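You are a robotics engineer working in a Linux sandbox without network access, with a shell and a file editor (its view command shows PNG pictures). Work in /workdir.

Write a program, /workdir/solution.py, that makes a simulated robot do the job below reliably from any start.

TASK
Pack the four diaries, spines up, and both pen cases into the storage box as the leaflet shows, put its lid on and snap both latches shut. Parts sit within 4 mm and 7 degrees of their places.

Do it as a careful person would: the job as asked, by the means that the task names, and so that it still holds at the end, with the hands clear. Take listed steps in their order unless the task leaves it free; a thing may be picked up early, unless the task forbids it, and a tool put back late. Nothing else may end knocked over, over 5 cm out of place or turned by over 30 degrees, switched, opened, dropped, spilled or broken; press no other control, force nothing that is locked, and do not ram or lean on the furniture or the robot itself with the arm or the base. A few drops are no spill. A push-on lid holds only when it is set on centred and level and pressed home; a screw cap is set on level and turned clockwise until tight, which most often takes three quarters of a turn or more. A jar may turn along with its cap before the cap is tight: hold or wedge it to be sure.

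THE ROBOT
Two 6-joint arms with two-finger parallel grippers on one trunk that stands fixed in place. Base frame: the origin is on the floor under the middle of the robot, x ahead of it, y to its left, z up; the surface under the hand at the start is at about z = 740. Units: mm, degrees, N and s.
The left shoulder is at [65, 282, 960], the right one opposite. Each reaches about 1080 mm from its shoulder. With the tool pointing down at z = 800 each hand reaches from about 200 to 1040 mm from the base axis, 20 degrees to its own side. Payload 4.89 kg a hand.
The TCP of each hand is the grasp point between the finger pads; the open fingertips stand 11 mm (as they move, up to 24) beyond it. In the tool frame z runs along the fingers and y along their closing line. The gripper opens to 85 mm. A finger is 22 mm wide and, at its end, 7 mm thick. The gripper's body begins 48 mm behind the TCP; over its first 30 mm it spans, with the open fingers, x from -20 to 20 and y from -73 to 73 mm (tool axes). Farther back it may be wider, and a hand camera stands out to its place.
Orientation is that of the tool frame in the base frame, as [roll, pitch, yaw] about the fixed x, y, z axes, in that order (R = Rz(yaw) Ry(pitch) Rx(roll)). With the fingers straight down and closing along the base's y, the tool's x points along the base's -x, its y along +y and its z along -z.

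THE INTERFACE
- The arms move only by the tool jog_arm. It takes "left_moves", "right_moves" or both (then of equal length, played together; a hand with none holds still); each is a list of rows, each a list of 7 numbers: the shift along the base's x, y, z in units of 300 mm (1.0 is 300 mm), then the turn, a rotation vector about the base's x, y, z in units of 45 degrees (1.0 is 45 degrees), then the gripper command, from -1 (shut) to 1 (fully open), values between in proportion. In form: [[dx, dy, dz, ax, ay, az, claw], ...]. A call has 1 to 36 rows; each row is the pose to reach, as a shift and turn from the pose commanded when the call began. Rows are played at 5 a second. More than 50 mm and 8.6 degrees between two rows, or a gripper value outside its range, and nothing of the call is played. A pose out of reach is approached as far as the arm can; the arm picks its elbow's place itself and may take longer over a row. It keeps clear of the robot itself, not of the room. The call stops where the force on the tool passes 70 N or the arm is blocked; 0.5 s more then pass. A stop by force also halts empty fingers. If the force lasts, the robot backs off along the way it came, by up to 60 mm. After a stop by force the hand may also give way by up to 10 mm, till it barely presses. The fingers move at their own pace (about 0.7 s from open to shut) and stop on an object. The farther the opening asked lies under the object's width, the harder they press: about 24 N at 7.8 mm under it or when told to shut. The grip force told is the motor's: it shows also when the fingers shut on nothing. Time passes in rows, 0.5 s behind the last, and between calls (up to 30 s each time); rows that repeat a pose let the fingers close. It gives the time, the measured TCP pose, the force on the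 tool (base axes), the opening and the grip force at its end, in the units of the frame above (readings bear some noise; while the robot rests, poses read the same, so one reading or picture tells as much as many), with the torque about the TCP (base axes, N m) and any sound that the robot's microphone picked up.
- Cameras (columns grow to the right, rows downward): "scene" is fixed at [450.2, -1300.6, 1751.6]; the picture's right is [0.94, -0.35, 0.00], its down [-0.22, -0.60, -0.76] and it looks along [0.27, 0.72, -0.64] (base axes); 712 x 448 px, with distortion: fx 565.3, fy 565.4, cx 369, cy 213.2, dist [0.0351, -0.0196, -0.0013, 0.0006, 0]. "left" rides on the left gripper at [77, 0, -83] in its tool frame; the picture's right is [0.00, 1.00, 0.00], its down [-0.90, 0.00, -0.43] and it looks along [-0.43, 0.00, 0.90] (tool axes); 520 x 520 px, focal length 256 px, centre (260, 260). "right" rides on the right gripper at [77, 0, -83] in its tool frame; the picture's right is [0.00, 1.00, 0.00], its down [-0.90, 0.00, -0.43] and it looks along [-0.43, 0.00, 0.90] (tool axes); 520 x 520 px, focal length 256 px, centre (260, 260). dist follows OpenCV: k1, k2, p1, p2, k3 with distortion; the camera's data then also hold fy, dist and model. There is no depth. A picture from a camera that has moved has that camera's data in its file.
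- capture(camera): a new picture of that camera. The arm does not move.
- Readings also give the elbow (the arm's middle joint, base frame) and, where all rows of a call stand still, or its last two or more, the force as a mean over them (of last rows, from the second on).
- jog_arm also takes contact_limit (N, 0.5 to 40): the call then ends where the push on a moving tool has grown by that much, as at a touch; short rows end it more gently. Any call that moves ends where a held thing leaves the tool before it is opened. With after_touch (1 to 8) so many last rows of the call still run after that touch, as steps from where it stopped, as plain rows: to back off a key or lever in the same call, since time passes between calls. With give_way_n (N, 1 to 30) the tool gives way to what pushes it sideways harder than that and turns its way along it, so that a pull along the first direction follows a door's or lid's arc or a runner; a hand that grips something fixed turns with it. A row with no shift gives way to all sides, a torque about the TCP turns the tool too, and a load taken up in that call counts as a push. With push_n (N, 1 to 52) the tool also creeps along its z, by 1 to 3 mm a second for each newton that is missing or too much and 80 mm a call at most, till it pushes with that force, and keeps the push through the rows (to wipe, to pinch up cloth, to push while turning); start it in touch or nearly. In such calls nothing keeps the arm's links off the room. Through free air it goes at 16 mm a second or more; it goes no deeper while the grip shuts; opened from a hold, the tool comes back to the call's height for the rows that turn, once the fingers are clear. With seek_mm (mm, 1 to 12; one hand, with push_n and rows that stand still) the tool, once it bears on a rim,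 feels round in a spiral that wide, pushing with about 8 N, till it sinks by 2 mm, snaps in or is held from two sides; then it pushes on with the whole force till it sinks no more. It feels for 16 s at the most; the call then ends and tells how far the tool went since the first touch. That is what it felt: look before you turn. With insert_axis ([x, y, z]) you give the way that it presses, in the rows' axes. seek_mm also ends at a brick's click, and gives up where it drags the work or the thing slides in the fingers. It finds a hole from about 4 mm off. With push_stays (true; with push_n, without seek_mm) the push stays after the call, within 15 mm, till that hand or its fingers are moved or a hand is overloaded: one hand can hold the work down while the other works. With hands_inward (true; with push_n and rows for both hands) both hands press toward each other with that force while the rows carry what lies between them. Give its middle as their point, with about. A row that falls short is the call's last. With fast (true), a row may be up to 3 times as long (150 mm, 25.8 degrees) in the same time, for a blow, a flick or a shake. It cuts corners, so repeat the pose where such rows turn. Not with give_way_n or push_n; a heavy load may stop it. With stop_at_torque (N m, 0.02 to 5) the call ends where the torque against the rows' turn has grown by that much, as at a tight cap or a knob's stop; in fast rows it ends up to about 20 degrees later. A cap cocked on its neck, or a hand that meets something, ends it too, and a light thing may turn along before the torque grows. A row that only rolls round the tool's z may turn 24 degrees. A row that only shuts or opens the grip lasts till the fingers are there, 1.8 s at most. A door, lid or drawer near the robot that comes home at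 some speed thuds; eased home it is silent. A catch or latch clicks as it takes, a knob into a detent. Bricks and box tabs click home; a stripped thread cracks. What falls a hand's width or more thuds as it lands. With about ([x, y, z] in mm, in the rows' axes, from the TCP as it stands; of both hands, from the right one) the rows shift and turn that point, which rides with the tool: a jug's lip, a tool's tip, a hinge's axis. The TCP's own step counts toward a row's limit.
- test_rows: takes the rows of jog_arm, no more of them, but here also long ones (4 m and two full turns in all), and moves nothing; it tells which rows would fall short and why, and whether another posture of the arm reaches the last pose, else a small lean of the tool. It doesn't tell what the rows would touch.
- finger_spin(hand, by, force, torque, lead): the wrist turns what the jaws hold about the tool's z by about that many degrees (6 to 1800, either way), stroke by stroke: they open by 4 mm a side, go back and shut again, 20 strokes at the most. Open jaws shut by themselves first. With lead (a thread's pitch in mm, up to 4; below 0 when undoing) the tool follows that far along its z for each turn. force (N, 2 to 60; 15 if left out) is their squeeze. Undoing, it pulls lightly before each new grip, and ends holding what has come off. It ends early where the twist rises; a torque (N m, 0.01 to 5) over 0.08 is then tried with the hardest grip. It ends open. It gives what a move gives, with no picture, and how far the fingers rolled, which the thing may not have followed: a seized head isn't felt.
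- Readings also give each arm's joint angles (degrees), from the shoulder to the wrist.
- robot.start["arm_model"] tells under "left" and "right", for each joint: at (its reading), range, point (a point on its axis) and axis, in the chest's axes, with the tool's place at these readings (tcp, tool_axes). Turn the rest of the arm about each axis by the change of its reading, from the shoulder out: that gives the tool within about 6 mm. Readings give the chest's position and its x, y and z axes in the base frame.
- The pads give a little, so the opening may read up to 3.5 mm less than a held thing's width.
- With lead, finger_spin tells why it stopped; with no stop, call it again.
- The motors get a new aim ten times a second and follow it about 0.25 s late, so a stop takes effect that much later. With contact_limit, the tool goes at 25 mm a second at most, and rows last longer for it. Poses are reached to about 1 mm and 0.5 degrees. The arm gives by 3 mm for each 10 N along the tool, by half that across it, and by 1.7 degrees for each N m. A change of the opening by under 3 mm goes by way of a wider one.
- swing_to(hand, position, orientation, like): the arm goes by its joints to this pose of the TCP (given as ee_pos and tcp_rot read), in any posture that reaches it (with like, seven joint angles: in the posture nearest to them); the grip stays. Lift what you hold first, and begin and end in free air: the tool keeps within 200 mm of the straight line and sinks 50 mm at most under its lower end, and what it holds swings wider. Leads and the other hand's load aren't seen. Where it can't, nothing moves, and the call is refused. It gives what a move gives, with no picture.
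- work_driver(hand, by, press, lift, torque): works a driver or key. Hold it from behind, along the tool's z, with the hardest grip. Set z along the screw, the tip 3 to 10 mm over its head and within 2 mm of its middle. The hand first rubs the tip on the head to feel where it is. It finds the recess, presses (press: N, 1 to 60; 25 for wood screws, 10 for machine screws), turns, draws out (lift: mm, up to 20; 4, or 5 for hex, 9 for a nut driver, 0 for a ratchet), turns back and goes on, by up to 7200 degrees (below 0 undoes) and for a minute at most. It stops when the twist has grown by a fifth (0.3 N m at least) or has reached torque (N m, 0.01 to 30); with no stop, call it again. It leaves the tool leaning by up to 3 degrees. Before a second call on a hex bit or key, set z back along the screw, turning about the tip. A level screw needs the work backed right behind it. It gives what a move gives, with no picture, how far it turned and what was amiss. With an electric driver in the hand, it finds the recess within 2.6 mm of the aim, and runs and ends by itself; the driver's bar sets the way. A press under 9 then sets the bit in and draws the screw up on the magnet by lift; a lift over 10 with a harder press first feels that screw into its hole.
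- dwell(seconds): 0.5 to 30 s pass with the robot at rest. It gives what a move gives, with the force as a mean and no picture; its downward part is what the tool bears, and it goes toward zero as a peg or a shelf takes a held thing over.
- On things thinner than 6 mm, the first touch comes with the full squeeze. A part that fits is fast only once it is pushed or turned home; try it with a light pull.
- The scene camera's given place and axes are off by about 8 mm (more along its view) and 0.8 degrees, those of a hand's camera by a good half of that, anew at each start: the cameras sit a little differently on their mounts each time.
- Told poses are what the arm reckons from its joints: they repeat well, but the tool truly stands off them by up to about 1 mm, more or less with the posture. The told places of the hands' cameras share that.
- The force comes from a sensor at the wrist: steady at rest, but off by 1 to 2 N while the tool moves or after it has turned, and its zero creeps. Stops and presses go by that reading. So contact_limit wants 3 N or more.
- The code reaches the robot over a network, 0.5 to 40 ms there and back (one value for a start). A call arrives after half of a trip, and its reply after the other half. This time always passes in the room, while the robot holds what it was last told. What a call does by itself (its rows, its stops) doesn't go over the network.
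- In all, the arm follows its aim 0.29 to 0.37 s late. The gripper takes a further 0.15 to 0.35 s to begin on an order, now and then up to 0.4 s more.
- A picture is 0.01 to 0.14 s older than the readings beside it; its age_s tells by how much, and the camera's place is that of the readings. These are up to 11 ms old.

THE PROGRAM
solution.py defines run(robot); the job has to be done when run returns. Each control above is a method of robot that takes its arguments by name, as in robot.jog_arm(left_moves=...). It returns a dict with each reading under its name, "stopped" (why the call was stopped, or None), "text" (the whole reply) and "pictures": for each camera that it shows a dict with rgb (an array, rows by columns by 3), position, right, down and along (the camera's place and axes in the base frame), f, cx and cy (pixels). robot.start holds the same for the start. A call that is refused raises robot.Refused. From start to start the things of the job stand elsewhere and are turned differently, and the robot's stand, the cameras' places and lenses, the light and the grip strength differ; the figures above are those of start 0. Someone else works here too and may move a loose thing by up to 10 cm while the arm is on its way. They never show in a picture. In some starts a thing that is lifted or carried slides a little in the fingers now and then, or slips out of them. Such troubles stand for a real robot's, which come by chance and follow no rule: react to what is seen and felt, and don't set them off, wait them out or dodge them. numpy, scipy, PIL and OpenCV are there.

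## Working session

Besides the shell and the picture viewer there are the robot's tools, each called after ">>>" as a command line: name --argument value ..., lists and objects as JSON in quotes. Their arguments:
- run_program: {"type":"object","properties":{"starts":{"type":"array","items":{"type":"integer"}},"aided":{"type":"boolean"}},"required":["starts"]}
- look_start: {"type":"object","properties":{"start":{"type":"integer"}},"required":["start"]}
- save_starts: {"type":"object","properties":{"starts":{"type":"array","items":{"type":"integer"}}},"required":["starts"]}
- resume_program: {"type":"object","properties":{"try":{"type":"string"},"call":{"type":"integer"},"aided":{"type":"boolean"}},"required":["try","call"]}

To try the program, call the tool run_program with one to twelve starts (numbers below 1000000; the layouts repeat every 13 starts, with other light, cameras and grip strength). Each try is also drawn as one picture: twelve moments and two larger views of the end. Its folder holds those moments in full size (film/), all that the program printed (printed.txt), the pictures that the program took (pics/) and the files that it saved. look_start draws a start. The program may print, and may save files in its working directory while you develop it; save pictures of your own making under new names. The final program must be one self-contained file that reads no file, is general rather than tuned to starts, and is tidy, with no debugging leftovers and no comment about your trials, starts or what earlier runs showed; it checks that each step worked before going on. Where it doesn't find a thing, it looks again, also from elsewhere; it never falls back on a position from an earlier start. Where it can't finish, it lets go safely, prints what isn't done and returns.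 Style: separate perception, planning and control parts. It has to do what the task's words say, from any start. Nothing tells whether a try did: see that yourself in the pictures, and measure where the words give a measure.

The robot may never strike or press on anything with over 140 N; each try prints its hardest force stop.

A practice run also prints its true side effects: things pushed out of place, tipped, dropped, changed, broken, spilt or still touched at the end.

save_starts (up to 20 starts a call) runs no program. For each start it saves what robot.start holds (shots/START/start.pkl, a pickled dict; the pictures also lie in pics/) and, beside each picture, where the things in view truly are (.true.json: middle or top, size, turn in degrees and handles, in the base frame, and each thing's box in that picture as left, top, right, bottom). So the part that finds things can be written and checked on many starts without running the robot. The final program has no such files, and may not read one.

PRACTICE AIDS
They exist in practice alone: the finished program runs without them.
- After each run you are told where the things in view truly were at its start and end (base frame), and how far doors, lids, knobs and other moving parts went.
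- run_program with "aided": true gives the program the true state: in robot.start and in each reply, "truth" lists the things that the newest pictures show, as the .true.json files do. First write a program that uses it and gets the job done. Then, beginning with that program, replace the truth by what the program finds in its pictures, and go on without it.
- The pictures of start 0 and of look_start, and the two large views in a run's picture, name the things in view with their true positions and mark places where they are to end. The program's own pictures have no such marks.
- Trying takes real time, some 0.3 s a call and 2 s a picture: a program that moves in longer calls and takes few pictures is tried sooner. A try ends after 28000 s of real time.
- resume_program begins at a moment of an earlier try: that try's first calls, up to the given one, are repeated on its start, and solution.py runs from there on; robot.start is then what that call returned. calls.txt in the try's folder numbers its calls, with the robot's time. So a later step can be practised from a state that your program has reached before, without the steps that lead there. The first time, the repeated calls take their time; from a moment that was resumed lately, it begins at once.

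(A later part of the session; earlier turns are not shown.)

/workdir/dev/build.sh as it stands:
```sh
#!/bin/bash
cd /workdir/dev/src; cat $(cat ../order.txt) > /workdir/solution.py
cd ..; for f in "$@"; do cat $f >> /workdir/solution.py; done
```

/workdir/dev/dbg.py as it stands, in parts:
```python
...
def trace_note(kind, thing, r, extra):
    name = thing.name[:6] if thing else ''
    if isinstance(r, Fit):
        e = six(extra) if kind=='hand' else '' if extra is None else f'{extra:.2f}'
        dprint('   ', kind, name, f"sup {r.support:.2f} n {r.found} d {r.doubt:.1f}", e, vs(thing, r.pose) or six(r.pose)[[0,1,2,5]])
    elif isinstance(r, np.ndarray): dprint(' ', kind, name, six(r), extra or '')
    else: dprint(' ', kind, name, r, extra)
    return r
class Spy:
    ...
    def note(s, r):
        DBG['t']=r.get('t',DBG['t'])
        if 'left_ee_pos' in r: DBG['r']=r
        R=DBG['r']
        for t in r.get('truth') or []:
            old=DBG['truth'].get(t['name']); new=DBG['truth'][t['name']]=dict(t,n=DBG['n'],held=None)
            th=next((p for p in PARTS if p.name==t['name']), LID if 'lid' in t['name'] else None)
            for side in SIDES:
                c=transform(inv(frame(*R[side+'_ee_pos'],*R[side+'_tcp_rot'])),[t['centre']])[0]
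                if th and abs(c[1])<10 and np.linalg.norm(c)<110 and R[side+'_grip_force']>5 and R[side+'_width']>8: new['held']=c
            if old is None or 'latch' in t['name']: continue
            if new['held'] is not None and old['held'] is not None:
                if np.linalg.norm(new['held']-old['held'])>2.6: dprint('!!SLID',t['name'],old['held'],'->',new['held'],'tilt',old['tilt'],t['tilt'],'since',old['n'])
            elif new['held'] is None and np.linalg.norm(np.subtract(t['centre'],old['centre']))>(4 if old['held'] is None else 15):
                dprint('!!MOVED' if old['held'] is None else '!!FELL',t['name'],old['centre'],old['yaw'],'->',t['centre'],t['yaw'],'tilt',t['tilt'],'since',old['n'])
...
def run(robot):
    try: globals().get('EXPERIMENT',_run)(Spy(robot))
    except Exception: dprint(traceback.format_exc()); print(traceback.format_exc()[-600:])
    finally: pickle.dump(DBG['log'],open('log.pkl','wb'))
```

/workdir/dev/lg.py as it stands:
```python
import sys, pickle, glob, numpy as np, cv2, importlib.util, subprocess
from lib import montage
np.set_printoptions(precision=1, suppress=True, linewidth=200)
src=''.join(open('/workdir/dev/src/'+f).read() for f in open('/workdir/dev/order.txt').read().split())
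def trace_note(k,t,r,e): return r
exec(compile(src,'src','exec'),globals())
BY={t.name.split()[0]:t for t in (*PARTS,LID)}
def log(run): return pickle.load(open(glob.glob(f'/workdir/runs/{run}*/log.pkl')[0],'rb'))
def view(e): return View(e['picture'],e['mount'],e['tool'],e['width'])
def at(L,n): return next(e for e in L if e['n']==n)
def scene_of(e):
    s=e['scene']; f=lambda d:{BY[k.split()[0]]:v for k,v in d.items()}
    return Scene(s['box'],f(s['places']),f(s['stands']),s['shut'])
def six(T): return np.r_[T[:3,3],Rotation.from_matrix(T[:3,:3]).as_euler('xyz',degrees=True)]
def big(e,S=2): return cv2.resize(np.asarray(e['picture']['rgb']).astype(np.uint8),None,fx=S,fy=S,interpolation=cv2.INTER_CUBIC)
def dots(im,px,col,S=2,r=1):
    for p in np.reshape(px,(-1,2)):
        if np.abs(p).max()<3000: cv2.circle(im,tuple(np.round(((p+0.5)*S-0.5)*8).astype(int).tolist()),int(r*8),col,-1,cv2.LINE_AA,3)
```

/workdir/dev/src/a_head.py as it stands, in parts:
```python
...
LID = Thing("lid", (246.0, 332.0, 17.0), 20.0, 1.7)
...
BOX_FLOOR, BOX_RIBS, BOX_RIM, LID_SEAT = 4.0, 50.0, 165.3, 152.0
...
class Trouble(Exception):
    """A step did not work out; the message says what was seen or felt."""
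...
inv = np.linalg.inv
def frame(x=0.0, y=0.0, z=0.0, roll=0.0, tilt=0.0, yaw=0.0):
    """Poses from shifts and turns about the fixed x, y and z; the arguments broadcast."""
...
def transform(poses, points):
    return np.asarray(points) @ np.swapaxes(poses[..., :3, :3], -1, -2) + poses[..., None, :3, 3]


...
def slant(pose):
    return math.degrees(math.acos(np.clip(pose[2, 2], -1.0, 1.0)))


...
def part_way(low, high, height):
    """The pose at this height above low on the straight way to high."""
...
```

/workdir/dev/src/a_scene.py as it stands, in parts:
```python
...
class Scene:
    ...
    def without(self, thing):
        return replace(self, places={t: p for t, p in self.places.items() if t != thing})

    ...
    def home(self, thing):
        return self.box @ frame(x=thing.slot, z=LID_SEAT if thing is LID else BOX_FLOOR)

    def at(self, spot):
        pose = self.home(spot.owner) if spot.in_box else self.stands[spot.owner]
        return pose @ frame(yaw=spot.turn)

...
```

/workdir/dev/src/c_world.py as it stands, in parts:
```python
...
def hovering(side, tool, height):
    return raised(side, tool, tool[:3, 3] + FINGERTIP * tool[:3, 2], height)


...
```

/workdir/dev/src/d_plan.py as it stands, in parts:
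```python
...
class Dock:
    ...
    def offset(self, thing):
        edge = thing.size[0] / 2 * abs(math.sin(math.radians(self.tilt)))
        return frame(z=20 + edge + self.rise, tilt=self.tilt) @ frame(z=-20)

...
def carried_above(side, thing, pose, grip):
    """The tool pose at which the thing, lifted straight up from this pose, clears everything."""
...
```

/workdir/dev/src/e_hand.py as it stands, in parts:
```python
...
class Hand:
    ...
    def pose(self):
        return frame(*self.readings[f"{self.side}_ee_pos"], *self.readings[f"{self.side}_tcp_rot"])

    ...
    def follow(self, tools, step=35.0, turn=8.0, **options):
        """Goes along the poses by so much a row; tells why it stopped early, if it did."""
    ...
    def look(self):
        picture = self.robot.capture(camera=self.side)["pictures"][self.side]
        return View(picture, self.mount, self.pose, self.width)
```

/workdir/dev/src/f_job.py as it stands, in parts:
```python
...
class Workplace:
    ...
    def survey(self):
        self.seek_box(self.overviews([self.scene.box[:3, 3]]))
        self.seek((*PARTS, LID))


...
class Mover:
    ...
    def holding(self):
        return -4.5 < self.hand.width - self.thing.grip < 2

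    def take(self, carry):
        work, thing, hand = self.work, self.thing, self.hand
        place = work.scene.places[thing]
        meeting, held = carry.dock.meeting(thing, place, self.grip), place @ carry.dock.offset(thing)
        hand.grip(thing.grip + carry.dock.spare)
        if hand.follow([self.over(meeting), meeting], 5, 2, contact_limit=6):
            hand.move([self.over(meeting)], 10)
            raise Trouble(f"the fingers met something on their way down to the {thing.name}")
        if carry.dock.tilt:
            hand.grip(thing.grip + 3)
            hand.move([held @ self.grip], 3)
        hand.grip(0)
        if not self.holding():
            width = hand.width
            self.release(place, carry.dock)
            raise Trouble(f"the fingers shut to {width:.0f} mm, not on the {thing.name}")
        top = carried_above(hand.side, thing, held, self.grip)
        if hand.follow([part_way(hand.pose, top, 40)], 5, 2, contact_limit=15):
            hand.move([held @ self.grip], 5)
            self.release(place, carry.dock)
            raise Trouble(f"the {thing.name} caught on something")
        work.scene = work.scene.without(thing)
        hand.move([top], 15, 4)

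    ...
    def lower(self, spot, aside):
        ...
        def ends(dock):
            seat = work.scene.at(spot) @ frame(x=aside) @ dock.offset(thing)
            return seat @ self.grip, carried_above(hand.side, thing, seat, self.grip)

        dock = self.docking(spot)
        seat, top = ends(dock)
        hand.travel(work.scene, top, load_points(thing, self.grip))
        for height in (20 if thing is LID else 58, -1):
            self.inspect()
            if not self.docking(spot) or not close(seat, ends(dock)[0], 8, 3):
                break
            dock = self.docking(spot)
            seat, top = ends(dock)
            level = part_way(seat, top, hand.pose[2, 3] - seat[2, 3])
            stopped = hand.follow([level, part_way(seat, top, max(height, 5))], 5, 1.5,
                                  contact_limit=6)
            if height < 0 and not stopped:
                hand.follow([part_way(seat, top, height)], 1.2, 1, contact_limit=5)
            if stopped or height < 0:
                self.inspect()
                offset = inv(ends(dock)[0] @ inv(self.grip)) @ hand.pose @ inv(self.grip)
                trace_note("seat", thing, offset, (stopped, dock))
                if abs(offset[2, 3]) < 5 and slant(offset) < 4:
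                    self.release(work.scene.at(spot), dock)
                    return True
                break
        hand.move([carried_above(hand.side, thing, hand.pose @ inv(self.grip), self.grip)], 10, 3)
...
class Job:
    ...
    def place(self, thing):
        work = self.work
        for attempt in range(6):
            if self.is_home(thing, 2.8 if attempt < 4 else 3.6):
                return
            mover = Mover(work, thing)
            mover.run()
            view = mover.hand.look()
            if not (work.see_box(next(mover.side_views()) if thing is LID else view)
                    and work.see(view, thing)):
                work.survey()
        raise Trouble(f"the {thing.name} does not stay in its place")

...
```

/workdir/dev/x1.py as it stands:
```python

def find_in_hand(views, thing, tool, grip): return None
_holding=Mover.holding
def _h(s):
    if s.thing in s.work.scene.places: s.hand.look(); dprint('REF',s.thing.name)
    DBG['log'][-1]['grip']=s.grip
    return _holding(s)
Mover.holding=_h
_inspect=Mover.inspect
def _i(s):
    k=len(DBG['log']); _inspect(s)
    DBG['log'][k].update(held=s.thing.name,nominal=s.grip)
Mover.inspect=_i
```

>>> run_program --starts '[1,2,3,4]' --aided true

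```text
start 1: the program ran to its end; ended at 1378 s after 840 calls; force stops 0; side effects: none; picture: runs/015_start1/film.png
truly, at the start (base frame, mm): ribbed storage box middle [835.0, -160.0, 822.0], turned 85.0 degrees; blue diary middle [827.0, 165.0, 812.0], turned -179.0 degrees; pink diary middle [976.0, 169.0, 812.0], turned -179.0 degrees; purple diary middle [774.0, 164.0, 812.0], turned -179.0 degrees; white diary middle [923.0, 168.0, 812.0], turned -179.0 degrees; green pen case middle [875.0, 166.0, 810.0], turned -179.0 degrees; yellow pen case middle [726.0, 162.0, 810.0], turned -179.0 degrees; handled box lid middle [832.0, -590.0, 760.0], turned -68.0 degrees; left ribbed box latch middle [817.0, -344.0, 876.0], turned to 120.0 degrees (shut 0.0, open 120.0); right ribbed box latch middle [852.0, 25.0, 876.0], turned to 120.0 degrees (shut 0.0, open 120.0)
truly, at the end (base frame, mm): ribbed storage box middle [835.0, -161.0, 822.0], turned 84.0 degrees; blue diary middle [824.0, -272.0, 806.0], turned -96.0 degrees; pink diary middle [830.0, -224.0, 806.0], turned -96.0 degrees; purple diary middle [833.0, -177.0, 806.0], turned -95.0 degrees; white diary middle [839.0, -128.0, 806.0], turned -95.0 degrees; green pen case middle [842.0, -86.0, 804.0], turned -96.0 degrees; yellow pen case middle [845.0, -46.0, 804.0], turned -96.0 degrees; handled box lid middle [832.0, -590.0, 760.0], turned -68.0 degrees; left ribbed box latch middle [817.0, -346.0, 876.0], turned to 120.0 degrees (shut 0.0, open 120.0); right ribbed box latch middle [853.0, 23.0, 876.0], turned to 120.0 degrees (shut 0.0, open 120.0)
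truly, parts that move: left ribbed box latch turns from 0 (shut) to 120 (open) degrees: 120 at the start, 120 to 120 on the way, 120 at the end; right ribbed box latch turns from 0 (shut) to 120 (open) degrees: 120 at the start, 120 to 120 on the way, 120 at the end
Traceback (most recent call last):
  File "solution.py", line 1557, in run
    try: globals().get('EXPERIMENT',_run)(Spy(robot))
         ~~~~~~~~~~~~~~~~~~~~~~~~~~~~~~~~^^^^^^^^^^^^
  File "solution.py", line 1482, in run
    job.place(thing)
    ~~~~~~~~~^^^^^^^
  File "solution.py", line 1445, in place
    raise Trouble(f"the {thing.name} does not stay in its place")
<run_path>.Trouble: the lid does not stay in its place

start 2: the program ran to its end; ended at 114 s after 52 calls; force stops 0; side effects: nb floral is still touched; picture: runs/015_start2/film.png
truly, at the start (base frame, mm): ribbed storage box middle [773.0, -190.0, 822.0], turned -90.0 degrees; blue diary middle [773.0, 102.0, 812.0], turned 173.0 degrees; pink diary middle [921.0, 84.0, 812.0], turned 173.0 degrees; purple diary middle [721.0, 108.0, 812.0], turned 173.0 degrees; white diary middle [869.0, 91.0, 812.0], turned 173.0 degrees; green pen case middle [821.0, 96.0, 810.0], turned 173.0 degrees; yellow pen case middle [673.0, 114.0, 810.0], turned 173.0 degrees; handled box lid middle [909.0, -576.0, 760.0], turned -155.0 degrees; right ribbed box latch middle [775.0, -375.0, 876.0], turned to 120.0 degrees (shut 0.0, open 120.0); left ribbed box latch middle [772.0, -5.0, 876.0], turned to 120.0 degrees (shut 0.0, open 120.0); book rack middle [800.0, 99.0, 762.0], turned -7.0 degrees
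truly, at the end (base frame, mm): ribbed storage box middle [773.0, -190.0, 822.0], turned -90.0 degrees; blue diary middle [773.0, 101.0, 812.0], turned 174.0 degrees; pink diary middle [921.0, 84.0, 812.0], turned 173.0 degrees; purple diary middle [721.0, 108.0, 812.0], turned 173.0 degrees; white diary middle [869.0, 91.0, 812.0], turned 173.0 degrees; green pen case middle [821.0, 96.0, 810.0], turned 173.0 degrees; yellow pen case middle [673.0, 114.0, 810.0], turned 173.0 degrees; handled box lid middle [909.0, -576.0, 760.0], turned -155.0 degrees; left ribbed box latch middle [772.0, -5.0, 876.0], turned to 120.0 degrees (shut 0.0, open 120.0); book rack middle [800.0, 99.0, 762.0], turned -7.0 degrees; packing leaflet middle [1098.0, -111.0, 873.0], turned -91.0 degrees; right ribbed box latch middle [775.0, -375.0, 876.0], turned to 120.0 degrees (shut 0.0, open 120.0)
truly, parts that move: right ribbed box latch turns from 0 (shut) to 120 (open) degrees: 120 at the start, 120 to 120 on the way, 120 at the end; left ribbed box latch turns from 0 (shut) to 120 (open) degrees: 120 at the start, 120 to 120 on the way, 120 at the end
         ~~~~~~~~~~~~~~~~~~~~~~~~~~~~~~~~^^^^^^^^^^^^
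  File "solution.py", line 1482, in run
    job.place(thing)
    ~~~~~~~~~^^^^^^^
  File "solution.py", line 1440, in place
    mover.run()
    ~~~~~~~~~^^
  File "solution.py", line 1270, in run
    self.take(carry)
    ~~~~~~~~~^^^^^^^
  File "solution.py", line 1312, in take
    hand.move([held @ self.grip], 5)
    ~~~~~~~~~^^^^^^^^^^^^^^^^^^^^^^^
  File "solution.py", line 1113, in move
    raise Trouble(f"the {self.side} hand did not arrive: {stopped or 'it fell short'}")
<run_path>.Trouble: the left hand did not arrive: it fell short

start 3: the program ran to its end; ended at 1307 s after 803 calls; force stops 0; side effects: none; picture: runs/015_start3/film.png
truly, at the start (base frame, mm): ribbed storage box middle [811.0, -331.0, 822.0], turned 88.0 degrees; blue diary middle [783.0, 1.0, 812.0], turned -174.0 degrees; pink diary middle [931.0, 16.0, 812.0], turned -174.0 degrees; purple diary middle [730.0, -4.0, 812.0], turned -174.0 degrees; white diary middle [878.0, 11.0, 812.0], turned -174.0 degrees; green pen case middle [831.0, 6.0, 810.0], turned -174.0 degrees; yellow pen case middle [682.0, -9.0, 810.0], turned -174.0 degrees; handled box lid middle [797.0, -698.0, 760.0], turned 93.0 degrees; left ribbed box latch middle [805.0, -516.0, 876.0], turned to 120.0 degrees (shut 0.0, open 120.0); right ribbed box latch middle [817.0, -146.0, 876.0], turned to 120.0 degrees (shut 0.0, open 120.0); book rack middle [809.0, 4.0, 762.0], turned 6.0 degrees
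truly, at the end (base frame, mm): ribbed storage box middle [812.0, -329.0, 822.0], turned 88.0 degrees; blue diary middle [808.0, -439.0, 806.0], turned -92.0 degrees; pink diary middle [808.0, -391.0, 806.0], turned -91.0 degrees; purple diary middle [811.0, -342.0, 806.0], turned -92.0 degrees; white diary middle [812.0, -294.0, 806.0], turned -91.0 degrees; green pen case middle [813.0, -252.0, 804.0], turned -92.0 degrees; yellow pen case middle [814.0, -213.0, 804.0], turned -92.0 degrees; handled box lid middle [797.0, -698.0, 760.0], turned 93.0 degrees; left ribbed box latch middle [806.0, -514.0, 891.0], turned to 71.2 degrees (shut 0.0, open 120.0); right ribbed box latch middle [818.0, -144.0, 876.0], turned to 120.0 degrees (shut 0.0, open 120.0); book rack middle [809.0, 4.0, 762.0], turned 6.0 degrees
truly, parts that move: left ribbed box latch turns from 0 (shut) to 120 (open) degrees: 120 at the start, 69.4 to 120 on the way, 71.2 at the end; right ribbed box latch turns from 0 (shut) to 120 (open) degrees: 120 at the start, 120 to 120 on the way, 120 at the end
Traceback (most recent call last):
  File "solution.py", line 1557, in run
    try: globals().get('EXPERIMENT',_run)(Spy(robot))
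         ~~~~~~~~~~~~~~~~~~~~~~~~~~~~~~~~^^^^^^^^^^^^
  File "solution.py", line 1482, in run
    job.place(thing)
    ~~~~~~~~~^^^^^^^
  File "solution.py", line 1445, in place
    raise Trouble(f"the {thing.name} does not stay in its place")
<run_path>.Trouble: the lid does not stay in its place

start 4: the program ran to its end; ended at 1441 s after 853 calls; force stops 0; side effects: none; picture: runs/015_start4/film.png
truly, at the start (base frame, mm): ribbed storage box middle [791.0, -246.0, 822.0], turned -95.0 degrees; blue diary middle [802.0, 78.0, 812.0], turned -174.0 degrees; pink diary middle [950.0, 93.0, 812.0], turned -174.0 degrees; purple diary middle [749.0, 73.0, 812.0], turned -174.0 degrees; white diary middle [897.0, 88.0, 812.0], turned -174.0 degrees; green pen case middle [850.0, 83.0, 810.0], turned -174.0 degrees; yellow pen case middle [701.0, 68.0, 810.0], turned -174.0 degrees; handled box lid middle [845.0, -709.0, 760.0], turned -46.0 degrees; right ribbed box latch middle [773.0, -430.0, 876.0], turned to 120.0 degrees (shut 0.0, open 120.0); left ribbed box latch middle [809.0, -62.0, 876.0], turned to 120.0 degrees (shut 0.0, open 120.0); book rack middle [828.0, 81.0, 762.0], turned 6.0 degrees
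truly, at the end (base frame, mm): ribbed storage box middle [791.0, -246.0, 822.0], turned -96.0 degrees; blue diary middle [801.0, -135.0, 806.0], turned 84.0 degrees; pink diary middle [797.0, -185.0, 806.0], turned 85.0 degrees; purple diary middle [792.0, -232.0, 806.0], turned 84.0 degrees; white diary middle [787.0, -278.0, 806.0], turned 85.0 degrees; green pen case middle [782.0, -324.0, 804.0], turned 84.0 degrees; yellow pen case middle [779.0, -361.0, 804.0], turned 84.0 degrees; handled box lid middle [845.0, -710.0, 760.0], turned -46.0 degrees; right ribbed box latch middle [773.0, -430.0, 876.0], turned to 120.0 degrees (shut 0.0, open 120.0); left ribbed box latch middle [809.0, -62.0, 876.0], turned to 120.0 degrees (shut 0.0, open 120.0)
truly, parts that move: right ribbed box latch turns from 0 (shut) to 120 (open) degrees: 120 at the start, 120 to 120 on the way, 120 at the end; left ribbed box latch turns from 0 (shut) to 120 (open) degrees: 120 at the start, 120 to 120 on the way, 120 at the end
Traceback (most recent call last):
  File "solution.py", line 1557, in run
    try: globals().get('EXPERIMENT',_run)(Spy(robot))
         ~~~~~~~~~~~~~~~~~~~~~~~~~~~~~~~~^^^^^^^^^^^^
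  File "solution.py", line 1482, in run
    job.place(thing)
    ~~~~~~~~~^^^^^^^
  File "solution.py", line 1445, in place
    raise Trouble(f"the {thing.name} does not stay in its place")
<run_path>.Trouble: the lid does not stay in its place
```

```bash
cd /workdir/runs; for d in 015*; do echo == $d; grep -E '!!|STOP|HEARD|stroke|Trouble' $d/dbg.txt | sed 's/stopped in row.*got//' | cut -c1-170 | head -24; done
```

```text
== 015_start1
[49 112s] !!MOVED blue diary [827.0, 165.0, 812.0] -179.0 -> [823.0, 165.0, 813.0] -179.0 tilt 4 since 48
[59 135s] STOP right  None [837.6, -260.7, 920.7] [0.1, -0.6, -3.2] 28.1
[67 152s] STOP right  None [836.6, -261.5, 921.0] [-0.2, -0.3, -3.9] 28.1
[76 172s] STOP right  None [840.4, -258.6, 881.2] [0.1, -0.3, -1.6] 28.1
[84 189s] STOP right  None [837.3, -264.1, 920.6] [0.0, 0.3, -1.5] 28.1
[93 209s] STOP right  None [844.3, -222.7, 876.4] [0.7, -0.5, -2.9] 28.1
[113 248s] STOP right  None [824.3, -261.1, 878.2] [0.6, 0.2, -2.7] 28.1
[116 253s] !!MOVED blue diary [824.0, -269.0, 807.0] -95.0 -> [824.0, -273.0, 806.0] -95.0 tilt 0 since 115
[125 273s] !!MOVED pink diary [976.0, 169.0, 812.0] -179.0 -> [972.0, 169.0, 813.0] -179.0 tilt 4 since 124
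[130 285s] !!SLID pink diary [ 1.7 -1.9 62.1] -> [ 4.3 -1.3 61.6] tilt 11 12 since 129
[136 300s] STOP left  None [812.0, -213.4, 868.2] [0.1, -1.4, -3.4] 28.1
[143 311s] !!MOVED pink diary [830.0, -222.0, 807.0] -96.0 -> [829.0, -226.0, 806.0] -96.0 tilt 0 since 142
[209 462s] STOP right  None [843.8, -57.1, 873.6] [0.6, -1.3, -0.8] 18.0
[264 575s] STOP right  None [835.8, -160.5, 947.1] [0.3, 0.2, 0.4] 20.4
[281 594s] STOP right  None [836.4, -160.6, 947.2] [-0.7, 1.1, 0.1] 20.4
[298 613s] STOP right  None [836.8, -157.9, 946.8] [-0.1, -0.1, 0.5] 20.4
[315 632s] STOP right  None [836.1, -162.9, 946.9] [0.2, -0.2, -0.8] 20.4
[368 723s] STOP right  None [836.2, -161.0, 947.3] [-0.5, -0.2, -0.4] 20.4
[385 742s] STOP right  None [835.3, -160.9, 947.6] [1.3, 0.4, 0.5] 20.4
[401 760s] STOP right  None [836.2, -158.5, 947.4] [-1.1, -0.6, 0.9] 20.4
[412 770s] STOP right  None [836.2, -163.2, 947.6] [1.1, 0.1, 1.5] 20.4
[427 797s] STOP right  None [832.3, -588.6, 782.5] [-0.7, -1.1, 0.9] 20.4
[461 856s] STOP right  None [836.2, -161.2, 946.5] [0.5, -1.0, 1.6] 20.4
[478 875s] STOP right  None [836.0, -160.7, 946.5] [-0.8, 0.3, 0.2] 20.4
== 015_start2
[51 111s] STOP left stopped in row 11 (left hand): the held thing left the tool; the commanded pose is now the measured one None [772.8, 101.9, 915.4] [0.2, -0.3, -0.1] 0
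    raise Trouble(f"the {self.side} hand did not arrive: {stopped or 'it fell short'}")
<run_path>.Trouble: the left hand did not arrive: it fell short
== 015_start3
[73 170s] !!MOVED pink diary [931.0, 16.0, 812.0] -174.0 -> [927.0, 16.0, 813.0] -174.0 tilt 4 since 72
[85 200s] STOP right  None [820.2, -393.6, 868.6] [0.0, 0.8, -3.7] 27.9
[156 354s] !!MOVED yellow pen case [814.0, -217.0, 805.0] -92.0 -> [814.0, -213.0, 804.0] -92.0 tilt 0 since 155
[206 459s] STOP right  None [811.7, -328.4, 947.4] [0.5, 0.1, 0.1] 20.3
[223 478s] STOP right  None [811.3, -328.8, 947.4] [0.2, 0.5, -0.6] 20.3
[240 498s] STOP right  None [811.8, -326.3, 947.1] [-0.1, 0.2, 0.9] 20.3
[256 515s] STOP right  None [811.6, -331.3, 947.3] [0.0, 0.8, -0.5] 20.3
[275 548s] STOP right  None [796.8, -698.1, 782.1] [-0.3, 0.3, 1.6] 20.3
[309 608s] STOP right  None [811.3, -328.4, 946.9] [0.1, 0.0, -0.8] 20.3
[325 626s] STOP right  None [811.3, -329.1, 946.8] [-1.0, -0.7, 0.2] 20.3
[342 645s] STOP right  None [811.2, -326.3, 946.9] [-0.2, -0.3, -0.7] 20.3
[359 664s] STOP right  None [811.6, -331.4, 946.8] [1.1, 0.4, 0.4] 20.3
[412 757s] STOP right  None [812.2, -328.6, 947.0] [-1.3, -0.9, 3.6] 20.3
[429 777s] STOP right  None [811.4, -328.3, 947.3] [-0.4, 0.4, 0.8] 20.3
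[446 796s] STOP right  None [811.1, -325.6, 946.9] [0.2, 0.6, -0.3] 20.3
[463 815s] STOP right  None [811.5, -332.4, 947.2] [0.5, -0.2, -0.8] 20.3
[516 907s] STOP right  None [811.0, -328.0, 947.1] [-0.4, 0.0, -0.7] 20.7
[533 926s] STOP right  None [812.1, -328.2, 947.0] [-0.5, -1.1, 0.3] 20.3
[550 945s] STOP right  None [810.9, -325.4, 947.0] [0.3, 0.2, -0.5] 20.3
[567 965s] STOP right  None [811.0, -330.5, 947.0] [-0.7, 0.3, 0.9] 20.3
[620 1056s] STOP right  None [811.6, -328.9, 946.9] [-0.6, -0.7, 0.8] 20.7
[637 1075s] STOP right  None [811.6, -328.3, 946.6] [0.0, 0.0, -1.0] 20.3
[654 1094s] STOP right  None [810.7, -325.3, 946.9] [0.3, -0.1, 0.3] 20.3
[670 1112s] STOP right  None [811.3, -330.3, 947.0] [-0.2, 0.8, -0.7] 20.3
== 015_start4
[61 150s] STOP right  None [800.0, -146.3, 877.1] [0.6, 0.4, -2.3] 28.0
[64 155s] !!MOVED blue diary [801.0, -139.0, 807.0] 84.0 -> [801.0, -135.0, 806.0] 84.0 tilt 0 since 63
[168 378s] STOP right  None [757.7, -276.4, 865.4] [-1.2, -1.0, -2.4] 28.0
[188 426s] STOP right  None [780.4, -351.3, 872.4] [0.8, -0.6, -0.3] 18.0
[213 482s] STOP right  None [757.9, -316.7, 867.4] [0.0, -0.4, -0.7] 18.0
[253 565s] STOP right  None [790.6, -245.7, 947.2] [0.1, 0.0, -0.4] 20.4
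[270 585s] STOP right  None [790.9, -245.8, 946.9] [-0.2, -0.4, 1.3] 20.4
[287 604s] STOP right  None [791.4, -243.2, 947.1] [0.5, -1.2, 0.2] 20.4
[304 625s] STOP right  None [791.1, -248.5, 947.0] [-1.1, -0.3, 1.0] 20.4
[357 720s] STOP right  None [792.0, -246.3, 946.3] [-0.7, -0.1, 0.7] 20.4
[374 740s] STOP right  None [791.7, -246.2, 946.3] [0.4, 0.2, 0.2] 20.4
[391 759s] STOP right  None [790.5, -243.3, 946.5] [-0.3, 0.2, 0.5] 20.4
[408 779s] STOP right  None [790.7, -247.7, 946.3] [-0.2, -0.1, -0.4] 20.4
[461 874s] STOP right  None [790.8, -246.0, 946.8] [-0.3, -0.6, 0.0] 20.4
[478 894s] STOP right  None [790.6, -246.3, 946.9] [-0.3, -0.6, 0.7] 20.4
[495 913s] STOP right  None [790.3, -243.3, 946.9] [0.8, -0.5, -0.5] 20.4
[512 933s] STOP right  None [791.0, -248.0, 946.7] [-0.2, -0.1, 1.4] 20.4
[565 1027s] STOP right  None [790.6, -245.8, 947.0] [0.2, -0.7, -0.7] 20.8
[582 1047s] STOP right  None [790.6, -246.1, 946.9] [-0.4, 0.4, 0.0] 20.4
[599 1067s] STOP right  None [791.3, -243.3, 946.8] [0.0, -0.1, 0.0] 20.4
[616 1087s] STOP right  None [790.5, -249.1, 947.0] [-0.5, -0.2, 0.4] 20.4
[669 1181s] STOP right  None [790.8, -246.8, 947.5] [0.2, 0.2, 2.3] 20.8
[686 1201s] STOP right  None [790.9, -246.0, 947.5] [-0.4, -0.9, 0.1] 20.4
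[703 1220s] STOP right  None [791.0, -242.8, 947.5] [-0.6, 0.5, 1.5] 20.4
```

```bash
cd /workdir/runs; grep -vE ' box  ' 015_start1/dbg.txt | sed 's/stopped in row.*got//' | cut -c1-170 | sed -n 12,50p; tail -32 015_start2/dbg.txt | head -8 | cut -c1-200; cd ../dev; python - <<'EOF'
from lg import *
L=log('015_start1')
for e in L:
    if 'held' in e and e['n']<140:
        t=e['truth'][e['held']]; th=BY[e['held'].split()[0]]
        P=e['tool']@inv(e['nominal']); b=e['truth']['ribbed storage box']
        print(e['n'],e['held'][:5],'in hand err',transform(inv(P),[t['centre']])[0]-(0,0,62),'tilt',t['tilt'],round(slant(P),1),'inbox',six(inv(e['scene']['box'])@P))
EOF
```

```text
[40 90s]     thing white  sup 1.00 n 40 d 0.5 0.85 true-est [-0.8 -0.1  0. ] yaw -0.6 tilt 0/0.0
[40 90s]     thing yellow sup 1.00 n 40 d 0.5 0.81 true-est [-1.3 -0.4  0. ] yaw -0.5 tilt 0/0.0
[40 90s]   home blue d [430.7  39.    6.    0.    0.  -82.8] 
[40 90s] PLAN blue diary right cost 5.9 lean 14 tip [  0. -10. 108.] cam [ -0.   38.8 230.4] -6,11 -> blue diary True 0 (0.5s)
[45 103s]     thing blue d sup 1.00 n 40 d 0.2 0.45 true-est [ 0.4 -0.6  0. ] yaw -0.4 tilt 0/0.0
[49 112s] !!MOVED blue diary [827.0, 165.0, 812.0] -179.0 -> [823.0, 165.0, 813.0] -179.0 tilt 4 since 48
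[51 114s] REF blue diary
[59 135s] STOP right  None [837.6, -260.7, 920.7] [0.1, -0.6, -3.2] 28.1
[60 135s]   seat blue d [-3.5  0.1 44.2 -1.  -0.1 -0.5] ("", Dock(tilt=5, rise=0, spare=5))
[67 152s] STOP right  None [836.6, -261.5, 921.0] [-0.2, -0.3, -3.9] 28.1
[68 152s]   seat blue d [-4.3  1.  44.4 -1.2 -0.3  0. ] ("", Dock(tilt=5, rise=0, spare=5))
[76 172s] STOP right  None [840.4, -258.6, 881.2] [0.1, -0.3, -1.6] 28.1
[77 172s]   seat blue d [ 0.5  0.5  5.1  0.  -0.2  0. ] (None, Dock(tilt=5, rise=0, spare=5))
[84 189s] STOP right  None [837.3, -264.1, 920.6] [0.0, 0.3, -1.5] 28.1
[85 189s]   seat blue d [-4.   0.9 44.1 -0.8 -0.2 -0.4] ("", Dock(tilt=5, rise=0, spare=5))
[93 209s] STOP right  None [844.3, -222.7, 876.4] [0.7, -0.5, -2.9] 28.1
[94 209s]   seat blue d [1.3 0.6 1.2 0.2 0.  0. ] (None, Dock(tilt=0, rise=0, spare=5))
[97 214s]     thing blue d sup 1.00 n 68 d 0.3 0.44 true-est [-0.1 -0.6  0. ] yaw 0.1 tilt 0/0.0
[97 214s]   home blue d [47.7 -0.1 -0.   0.   0.   0.1] 
[97 214s] PLAN blue diary right cost 2.9 lean 0 tip [  0.   0. 108.] cam [ -0.  77. 215.] 0,11 -> blue diary True 0 (0.6s)
[100 218s]     thing blue d sup 1.00 n 68 d 0.2 0.37 true-est [-0.1 -0.8  0. ] yaw 0.1 tilt 0/0.0
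[104 226s] REF blue diary
[113 248s] STOP right  None [824.3, -261.1, 878.2] [0.6, 0.2, -2.7] 28.1
[114 248s]   seat blue d [-1.8  0.6  1.3 -0.1  0.1 -0.2] (None, Dock(tilt=5, rise=0, spare=5))
[116 253s] !!MOVED blue diary [824.0, -269.0, 807.0] -95.0 -> [824.0, -273.0, 806.0] -95.0 tilt 0 since 115
[117 253s]     thing blue d sup 1.00 n 40 d 0.2 0.35 true-est [-0.7 -0.6  0. ] yaw 0.4 tilt 0/0.0
[117 253s]   home blue d [-0.4 -0.1  0.   0.   0.   0.1] 
[117 253s]   home pink d [ 406.6 -110.6    6.     0.     0.   -83. ] 
[117 253s] PLAN pink diary left cost 4.2 lean -21 tip [ 0. 10. 98.] cam [ -0.  120.2 170.3] -6,11 -> pink diary True 0 (0.3s)
[121 264s]     thing pink d sup 0.97 n 39 d 0.2 0.63 true-est [-1.4 -1.6  0. ] yaw -0.4 tilt 0/0.0
[125 273s] !!MOVED pink diary [976.0, 169.0, 812.0] -179.0 -> [972.0, 169.0, 813.0] -179.0 tilt 4 since 124
[127 274s] REF pink diary
[130 285s] !!SLID pink diary [ 1.7 -1.9 62.1] -> [ 4.3 -1.3 61.6] tilt 11 12 since 129
[136 300s] STOP left  None [812.0, -213.4, 868.2] [0.1, -1.4, -3.4] 28.1
[141 306s]   seat pink d [ 0.9 -1.5  3.   0.  -0.3 -0.1] (None, Dock(tilt=5, rise=0, spare=5))
[143 311s] !!MOVED pink diary [830.0, -222.0, 807.0] -96.0 -> [829.0, -226.0, 806.0] -96.0 tilt 0 since 142
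[144 311s]     thing pink d sup 1.00 n 68 d 0.2 0.51 true-est [-0.6  0.7  0. ] yaw -0.5 tilt 0/0.0
[144 311s]   home pink d [-0.9 -0.5  0.   0.   0.   0. ] 
[144 311s]   home purple [330.2  92.6   6.    0.    0.  -82.4] 
[35 77s]     thing yellow sup 0.50 n 13 d 10.0 0.44 true-est [ 0.8 44.5  6. ] yaw -1.2 tilt 0/0.0
[35 77s]     thing green  sup 0.93 n 37 d 0.8 0.27 true-est [-1.6 -0.2  0. ] yaw -0.1 tilt 0/0.0
[35 77s]     thing lid sup 1.00 n 74 d 0.4 1.45 true-est [0.4 1.6 0.3] yaw 1.0 tilt 0/0.0
[40 89s]     thing purple sup 1.00 n 40 d 0.4 0.40 true-est [-0.5  0.4  0. ] yaw -0.0 tilt 0/0.0
[40 89s]     thing yellow sup 1.00 n 40 d 0.5 0.78 true-est [-0.3  1.3  0. ] yaw -0.4 tilt 0/0.0
[40 89s]   home blue d [-186.6    4.5    6.     0.     0.    82.5] 
[40 89s] PLAN blue diary left cost 2.9 lean 0 tip [  0.   0. 108.] cam [ -0. -77. 215.] 0,11 -> blue diary True 0 (1.1s)
[43 96s]     thing blue d sup 1.00 n 68 d 0.2 0.52 true-est [0.1 0.1 0. ] yaw -0.4 tilt 0/0.0
56 blue  in hand err [-1.1 -0.9 -1.2] tilt 8 6.8 inbox [-111.2   -0.8  192.5   -6.     3.3   -0.4]
58 blue  in hand err [-1.8 -0.4 -0.7] tilt 6 4.6 inbox [-112.3    0.9   62.7   -1.6    4.3   -0.1]
60 blue  in hand err [-1.8 -0.6 -0.6] tilt 6 5.0 inbox [-111.8    0.4   49.6   -1.1    4.9   -0.5]
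64 blue  in hand err [-1.4 -0.5 -1.2] tilt 8 6.8 inbox [-111.5   -0.4  192.5   -6.     3.2   -0.3]
66 blue  in hand err [-1.8 -0.7 -1.1] tilt 6 4.6 inbox [-110.9   -0.4   63.1   -2.     4.2   -0.1]
68 blue  in hand err [-1.1 -0.4 -0.7] tilt 6 4.8 inbox [-112.3    0.9   49.9   -1.2    4.7   -0. ]
72 blue  in hand err [-1.6 -0.2 -0.9] tilt 7 6.7 inbox [-109.7   -0.   193.2   -5.8    3.4   -0.4]
74 blue  in hand err [-1.5 -0.8 -0.8] tilt 6 4.9 inbox [-109.7    0.2   62.9   -1.8    4.6   -0.1]
77 blue  in hand err [-1.  -1.  -1.2] tilt 6 4.8 inbox [-108.9   -0.1   10.4    0.     4.8    0.2]
81 blue  in hand err [-1.8 -1.  -0.8] tilt 6 5.4 inbox [-114.1    0.8  189.9   -3.7    3.9   -0.2]
83 blue  in hand err [-1.6 -0.2 -0.6] tilt 5 4.7 inbox [-114.1   -0.3   62.7   -1.3    4.5   -0.4]
85 blue  in hand err [-1.6 -0.1 -0.5] tilt 6 4.8 inbox [-114.2    0.9   49.5   -0.9    4.8   -0.3]
89 blue  in hand err [-1.4 -1.1 -0.8] tilt 6 6.0 inbox [-62.6  -0.  192.1  -5.7  -1.8   0.3]
91 blue  in hand err [-1.1 -0.4 -0.9] tilt 2 2.1 inbox [-60.4  -0.3  61.9  -1.8  -1.1  -0.3]
94 blue  in hand err [-1.7 -0.8 -1.2] tilt 1 0.2 inbox [-62.   -0.    5.2   0.2   0.    0.1]
109 blue  in hand err [-0.3  0.3 -1.1] tilt 5 4.9 inbox [-111.6    0.2  184.3    0.2    4.9    0. ]
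111 blue  in hand err [-0.4 -0.1 -0.5] tilt 5 5.1 inbox [-111.7   -0.6   63.7   -0.2    5.1   -0. ]
114 blue  in hand err [-0.6 -0.2 -0.5] tilt 5 5.1 inbox [-112.4    0.1    6.7   -0.1    5.1   -0.1]
132 pink  in hand err [-1.4  0.8 -0.5] tilt 12 11.5 inbox [-63.4  -0.  195.6  -6.6   9.4  -0.9]
134 pink  in hand err [-1.2 -0.2 -0.5] tilt 8 6.8 inbox [-64.1  -0.8  64.8  -2.5   6.3   0. ]
137 pink  in hand err [-1.  -0.1 -1.1] tilt 5 4.7 inbox [-63.1   0.6   8.2   0.    4.7   0. ]
```

```bash
cd /workdir/dev; python - <<'EOF'
def sub(f,a,b):
    s=open(f).read(); assert s.count(a)==1,(f,a,s.count(a)); open(f,'w').write(s.replace(a,b))
sub('src/a_scene.py',"""        return self.box @ frame(x=thing.slot, z=LID_SEAT if thing is LID else BOX_FLOOR)
""","""        return self.box @ (frame(z=LID_SEAT, yaw=90) if thing is LID
                           else frame(x=thing.slot, z=BOX_FLOOR))
""")
sub('src/f_job.py',"""        if hand.follow([part_way(hand.pose, top, 40)], 5, 2, contact_limit=15):
""","""        if hand.follow([part_way(hand.pose, top, 40)], 5, 2, contact_limit=15):
            if not self.holding():
                raise Trouble(f"the {thing.name} has left the fingers")
""")
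sub('src/f_job.py',"""            seat = work.scene.at(spot) @ frame(x=aside) @ dock.offset(thing)
            return seat @ self.grip, carried_above(hand.side, thing, seat, self.grip)
""","""            place = work.scene.at(spot) @ frame(x=aside)
            seat = place @ dock.offset(thing)
            return seat @ self.grip, carried_above(hand.side, thing, place @ frame(tilt=dock.tilt), self.grip)
""")
sub('src/f_job.py',"""            level = part_way(seat, top, hand.pose[2, 3] - seat[2, 3])
            stopped = hand.follow([level, part_way(seat, top, max(height, 5))], 5, 1.5,
                                  contact_limit=6)
            if height < 0 and not stopped:
                hand.follow([part_way(seat, top, height)], 1.2, 1, contact_limit=5)
""","""            foot = work.scene.at(spot) @ frame(x=aside, tilt=dock.tilt) @ self.grip
            level = part_way(foot, top, hand.pose[2, 3] - foot[2, 3])
            low = part_way(foot, top, height) if height > 0 else part_way(seat, level, 5)
            stopped = hand.follow([level, low], 5, 1.5, contact_limit=6)
            if height < 0 and not stopped:
                hand.follow([part_way(seat, level, height)], 1.2, 1, contact_limit=5)
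""")
sub('src/f_job.py',"""            mover.run()
            view = mover.hand.look()
""","""            try:
                mover.run()
            except Trouble as trouble:
                trace_note("TROUBLE", thing, str(trouble), None)
                if mover.hand is None or mover.holding():
                    raise
                mover.hand.look()
                mover.hand.follow([hovering(mover.hand.side, mover.hand.pose, 60)], 10)
                work.scene = work.scene.without(thing)
                work.survey()
                continue
            view = mover.hand.look()
""")
sub('src/f_job.py',"for attempt in range(6):","for attempt in range(5):")
sub('dbg.py',"(4 if old['held'] is None else 15)","(7 if old['held'] is None else 15)")
sub('dbg.py',"print(traceback.format_exc()[-600:])","print(traceback.format_exc()[-150:])")
EOF
./build.sh dbg.py x1.py
cat > sm.sh <<'EOF'
#!/bin/bash
cd /workdir/runs; for d in $1*; do echo == $d; grep -E "${2:-!!|STOP|HEARD|stroke|Trouble|TROUBLE}" $d/dbg.txt | sed -e 's/stopped in row.*got//' -e 's/stopped in row [0-9]* ([a-z]* hand)://' -e 's/; the commanded pose is now the measured one//' -e 's/\.0,/,/g' -e 's/\.0\]/]/g' -e 's/  */ /g'| cut -c1-170 | head -${3:-24}; done
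EOF
chmod +x sm.sh
```

```text
(no output)
```

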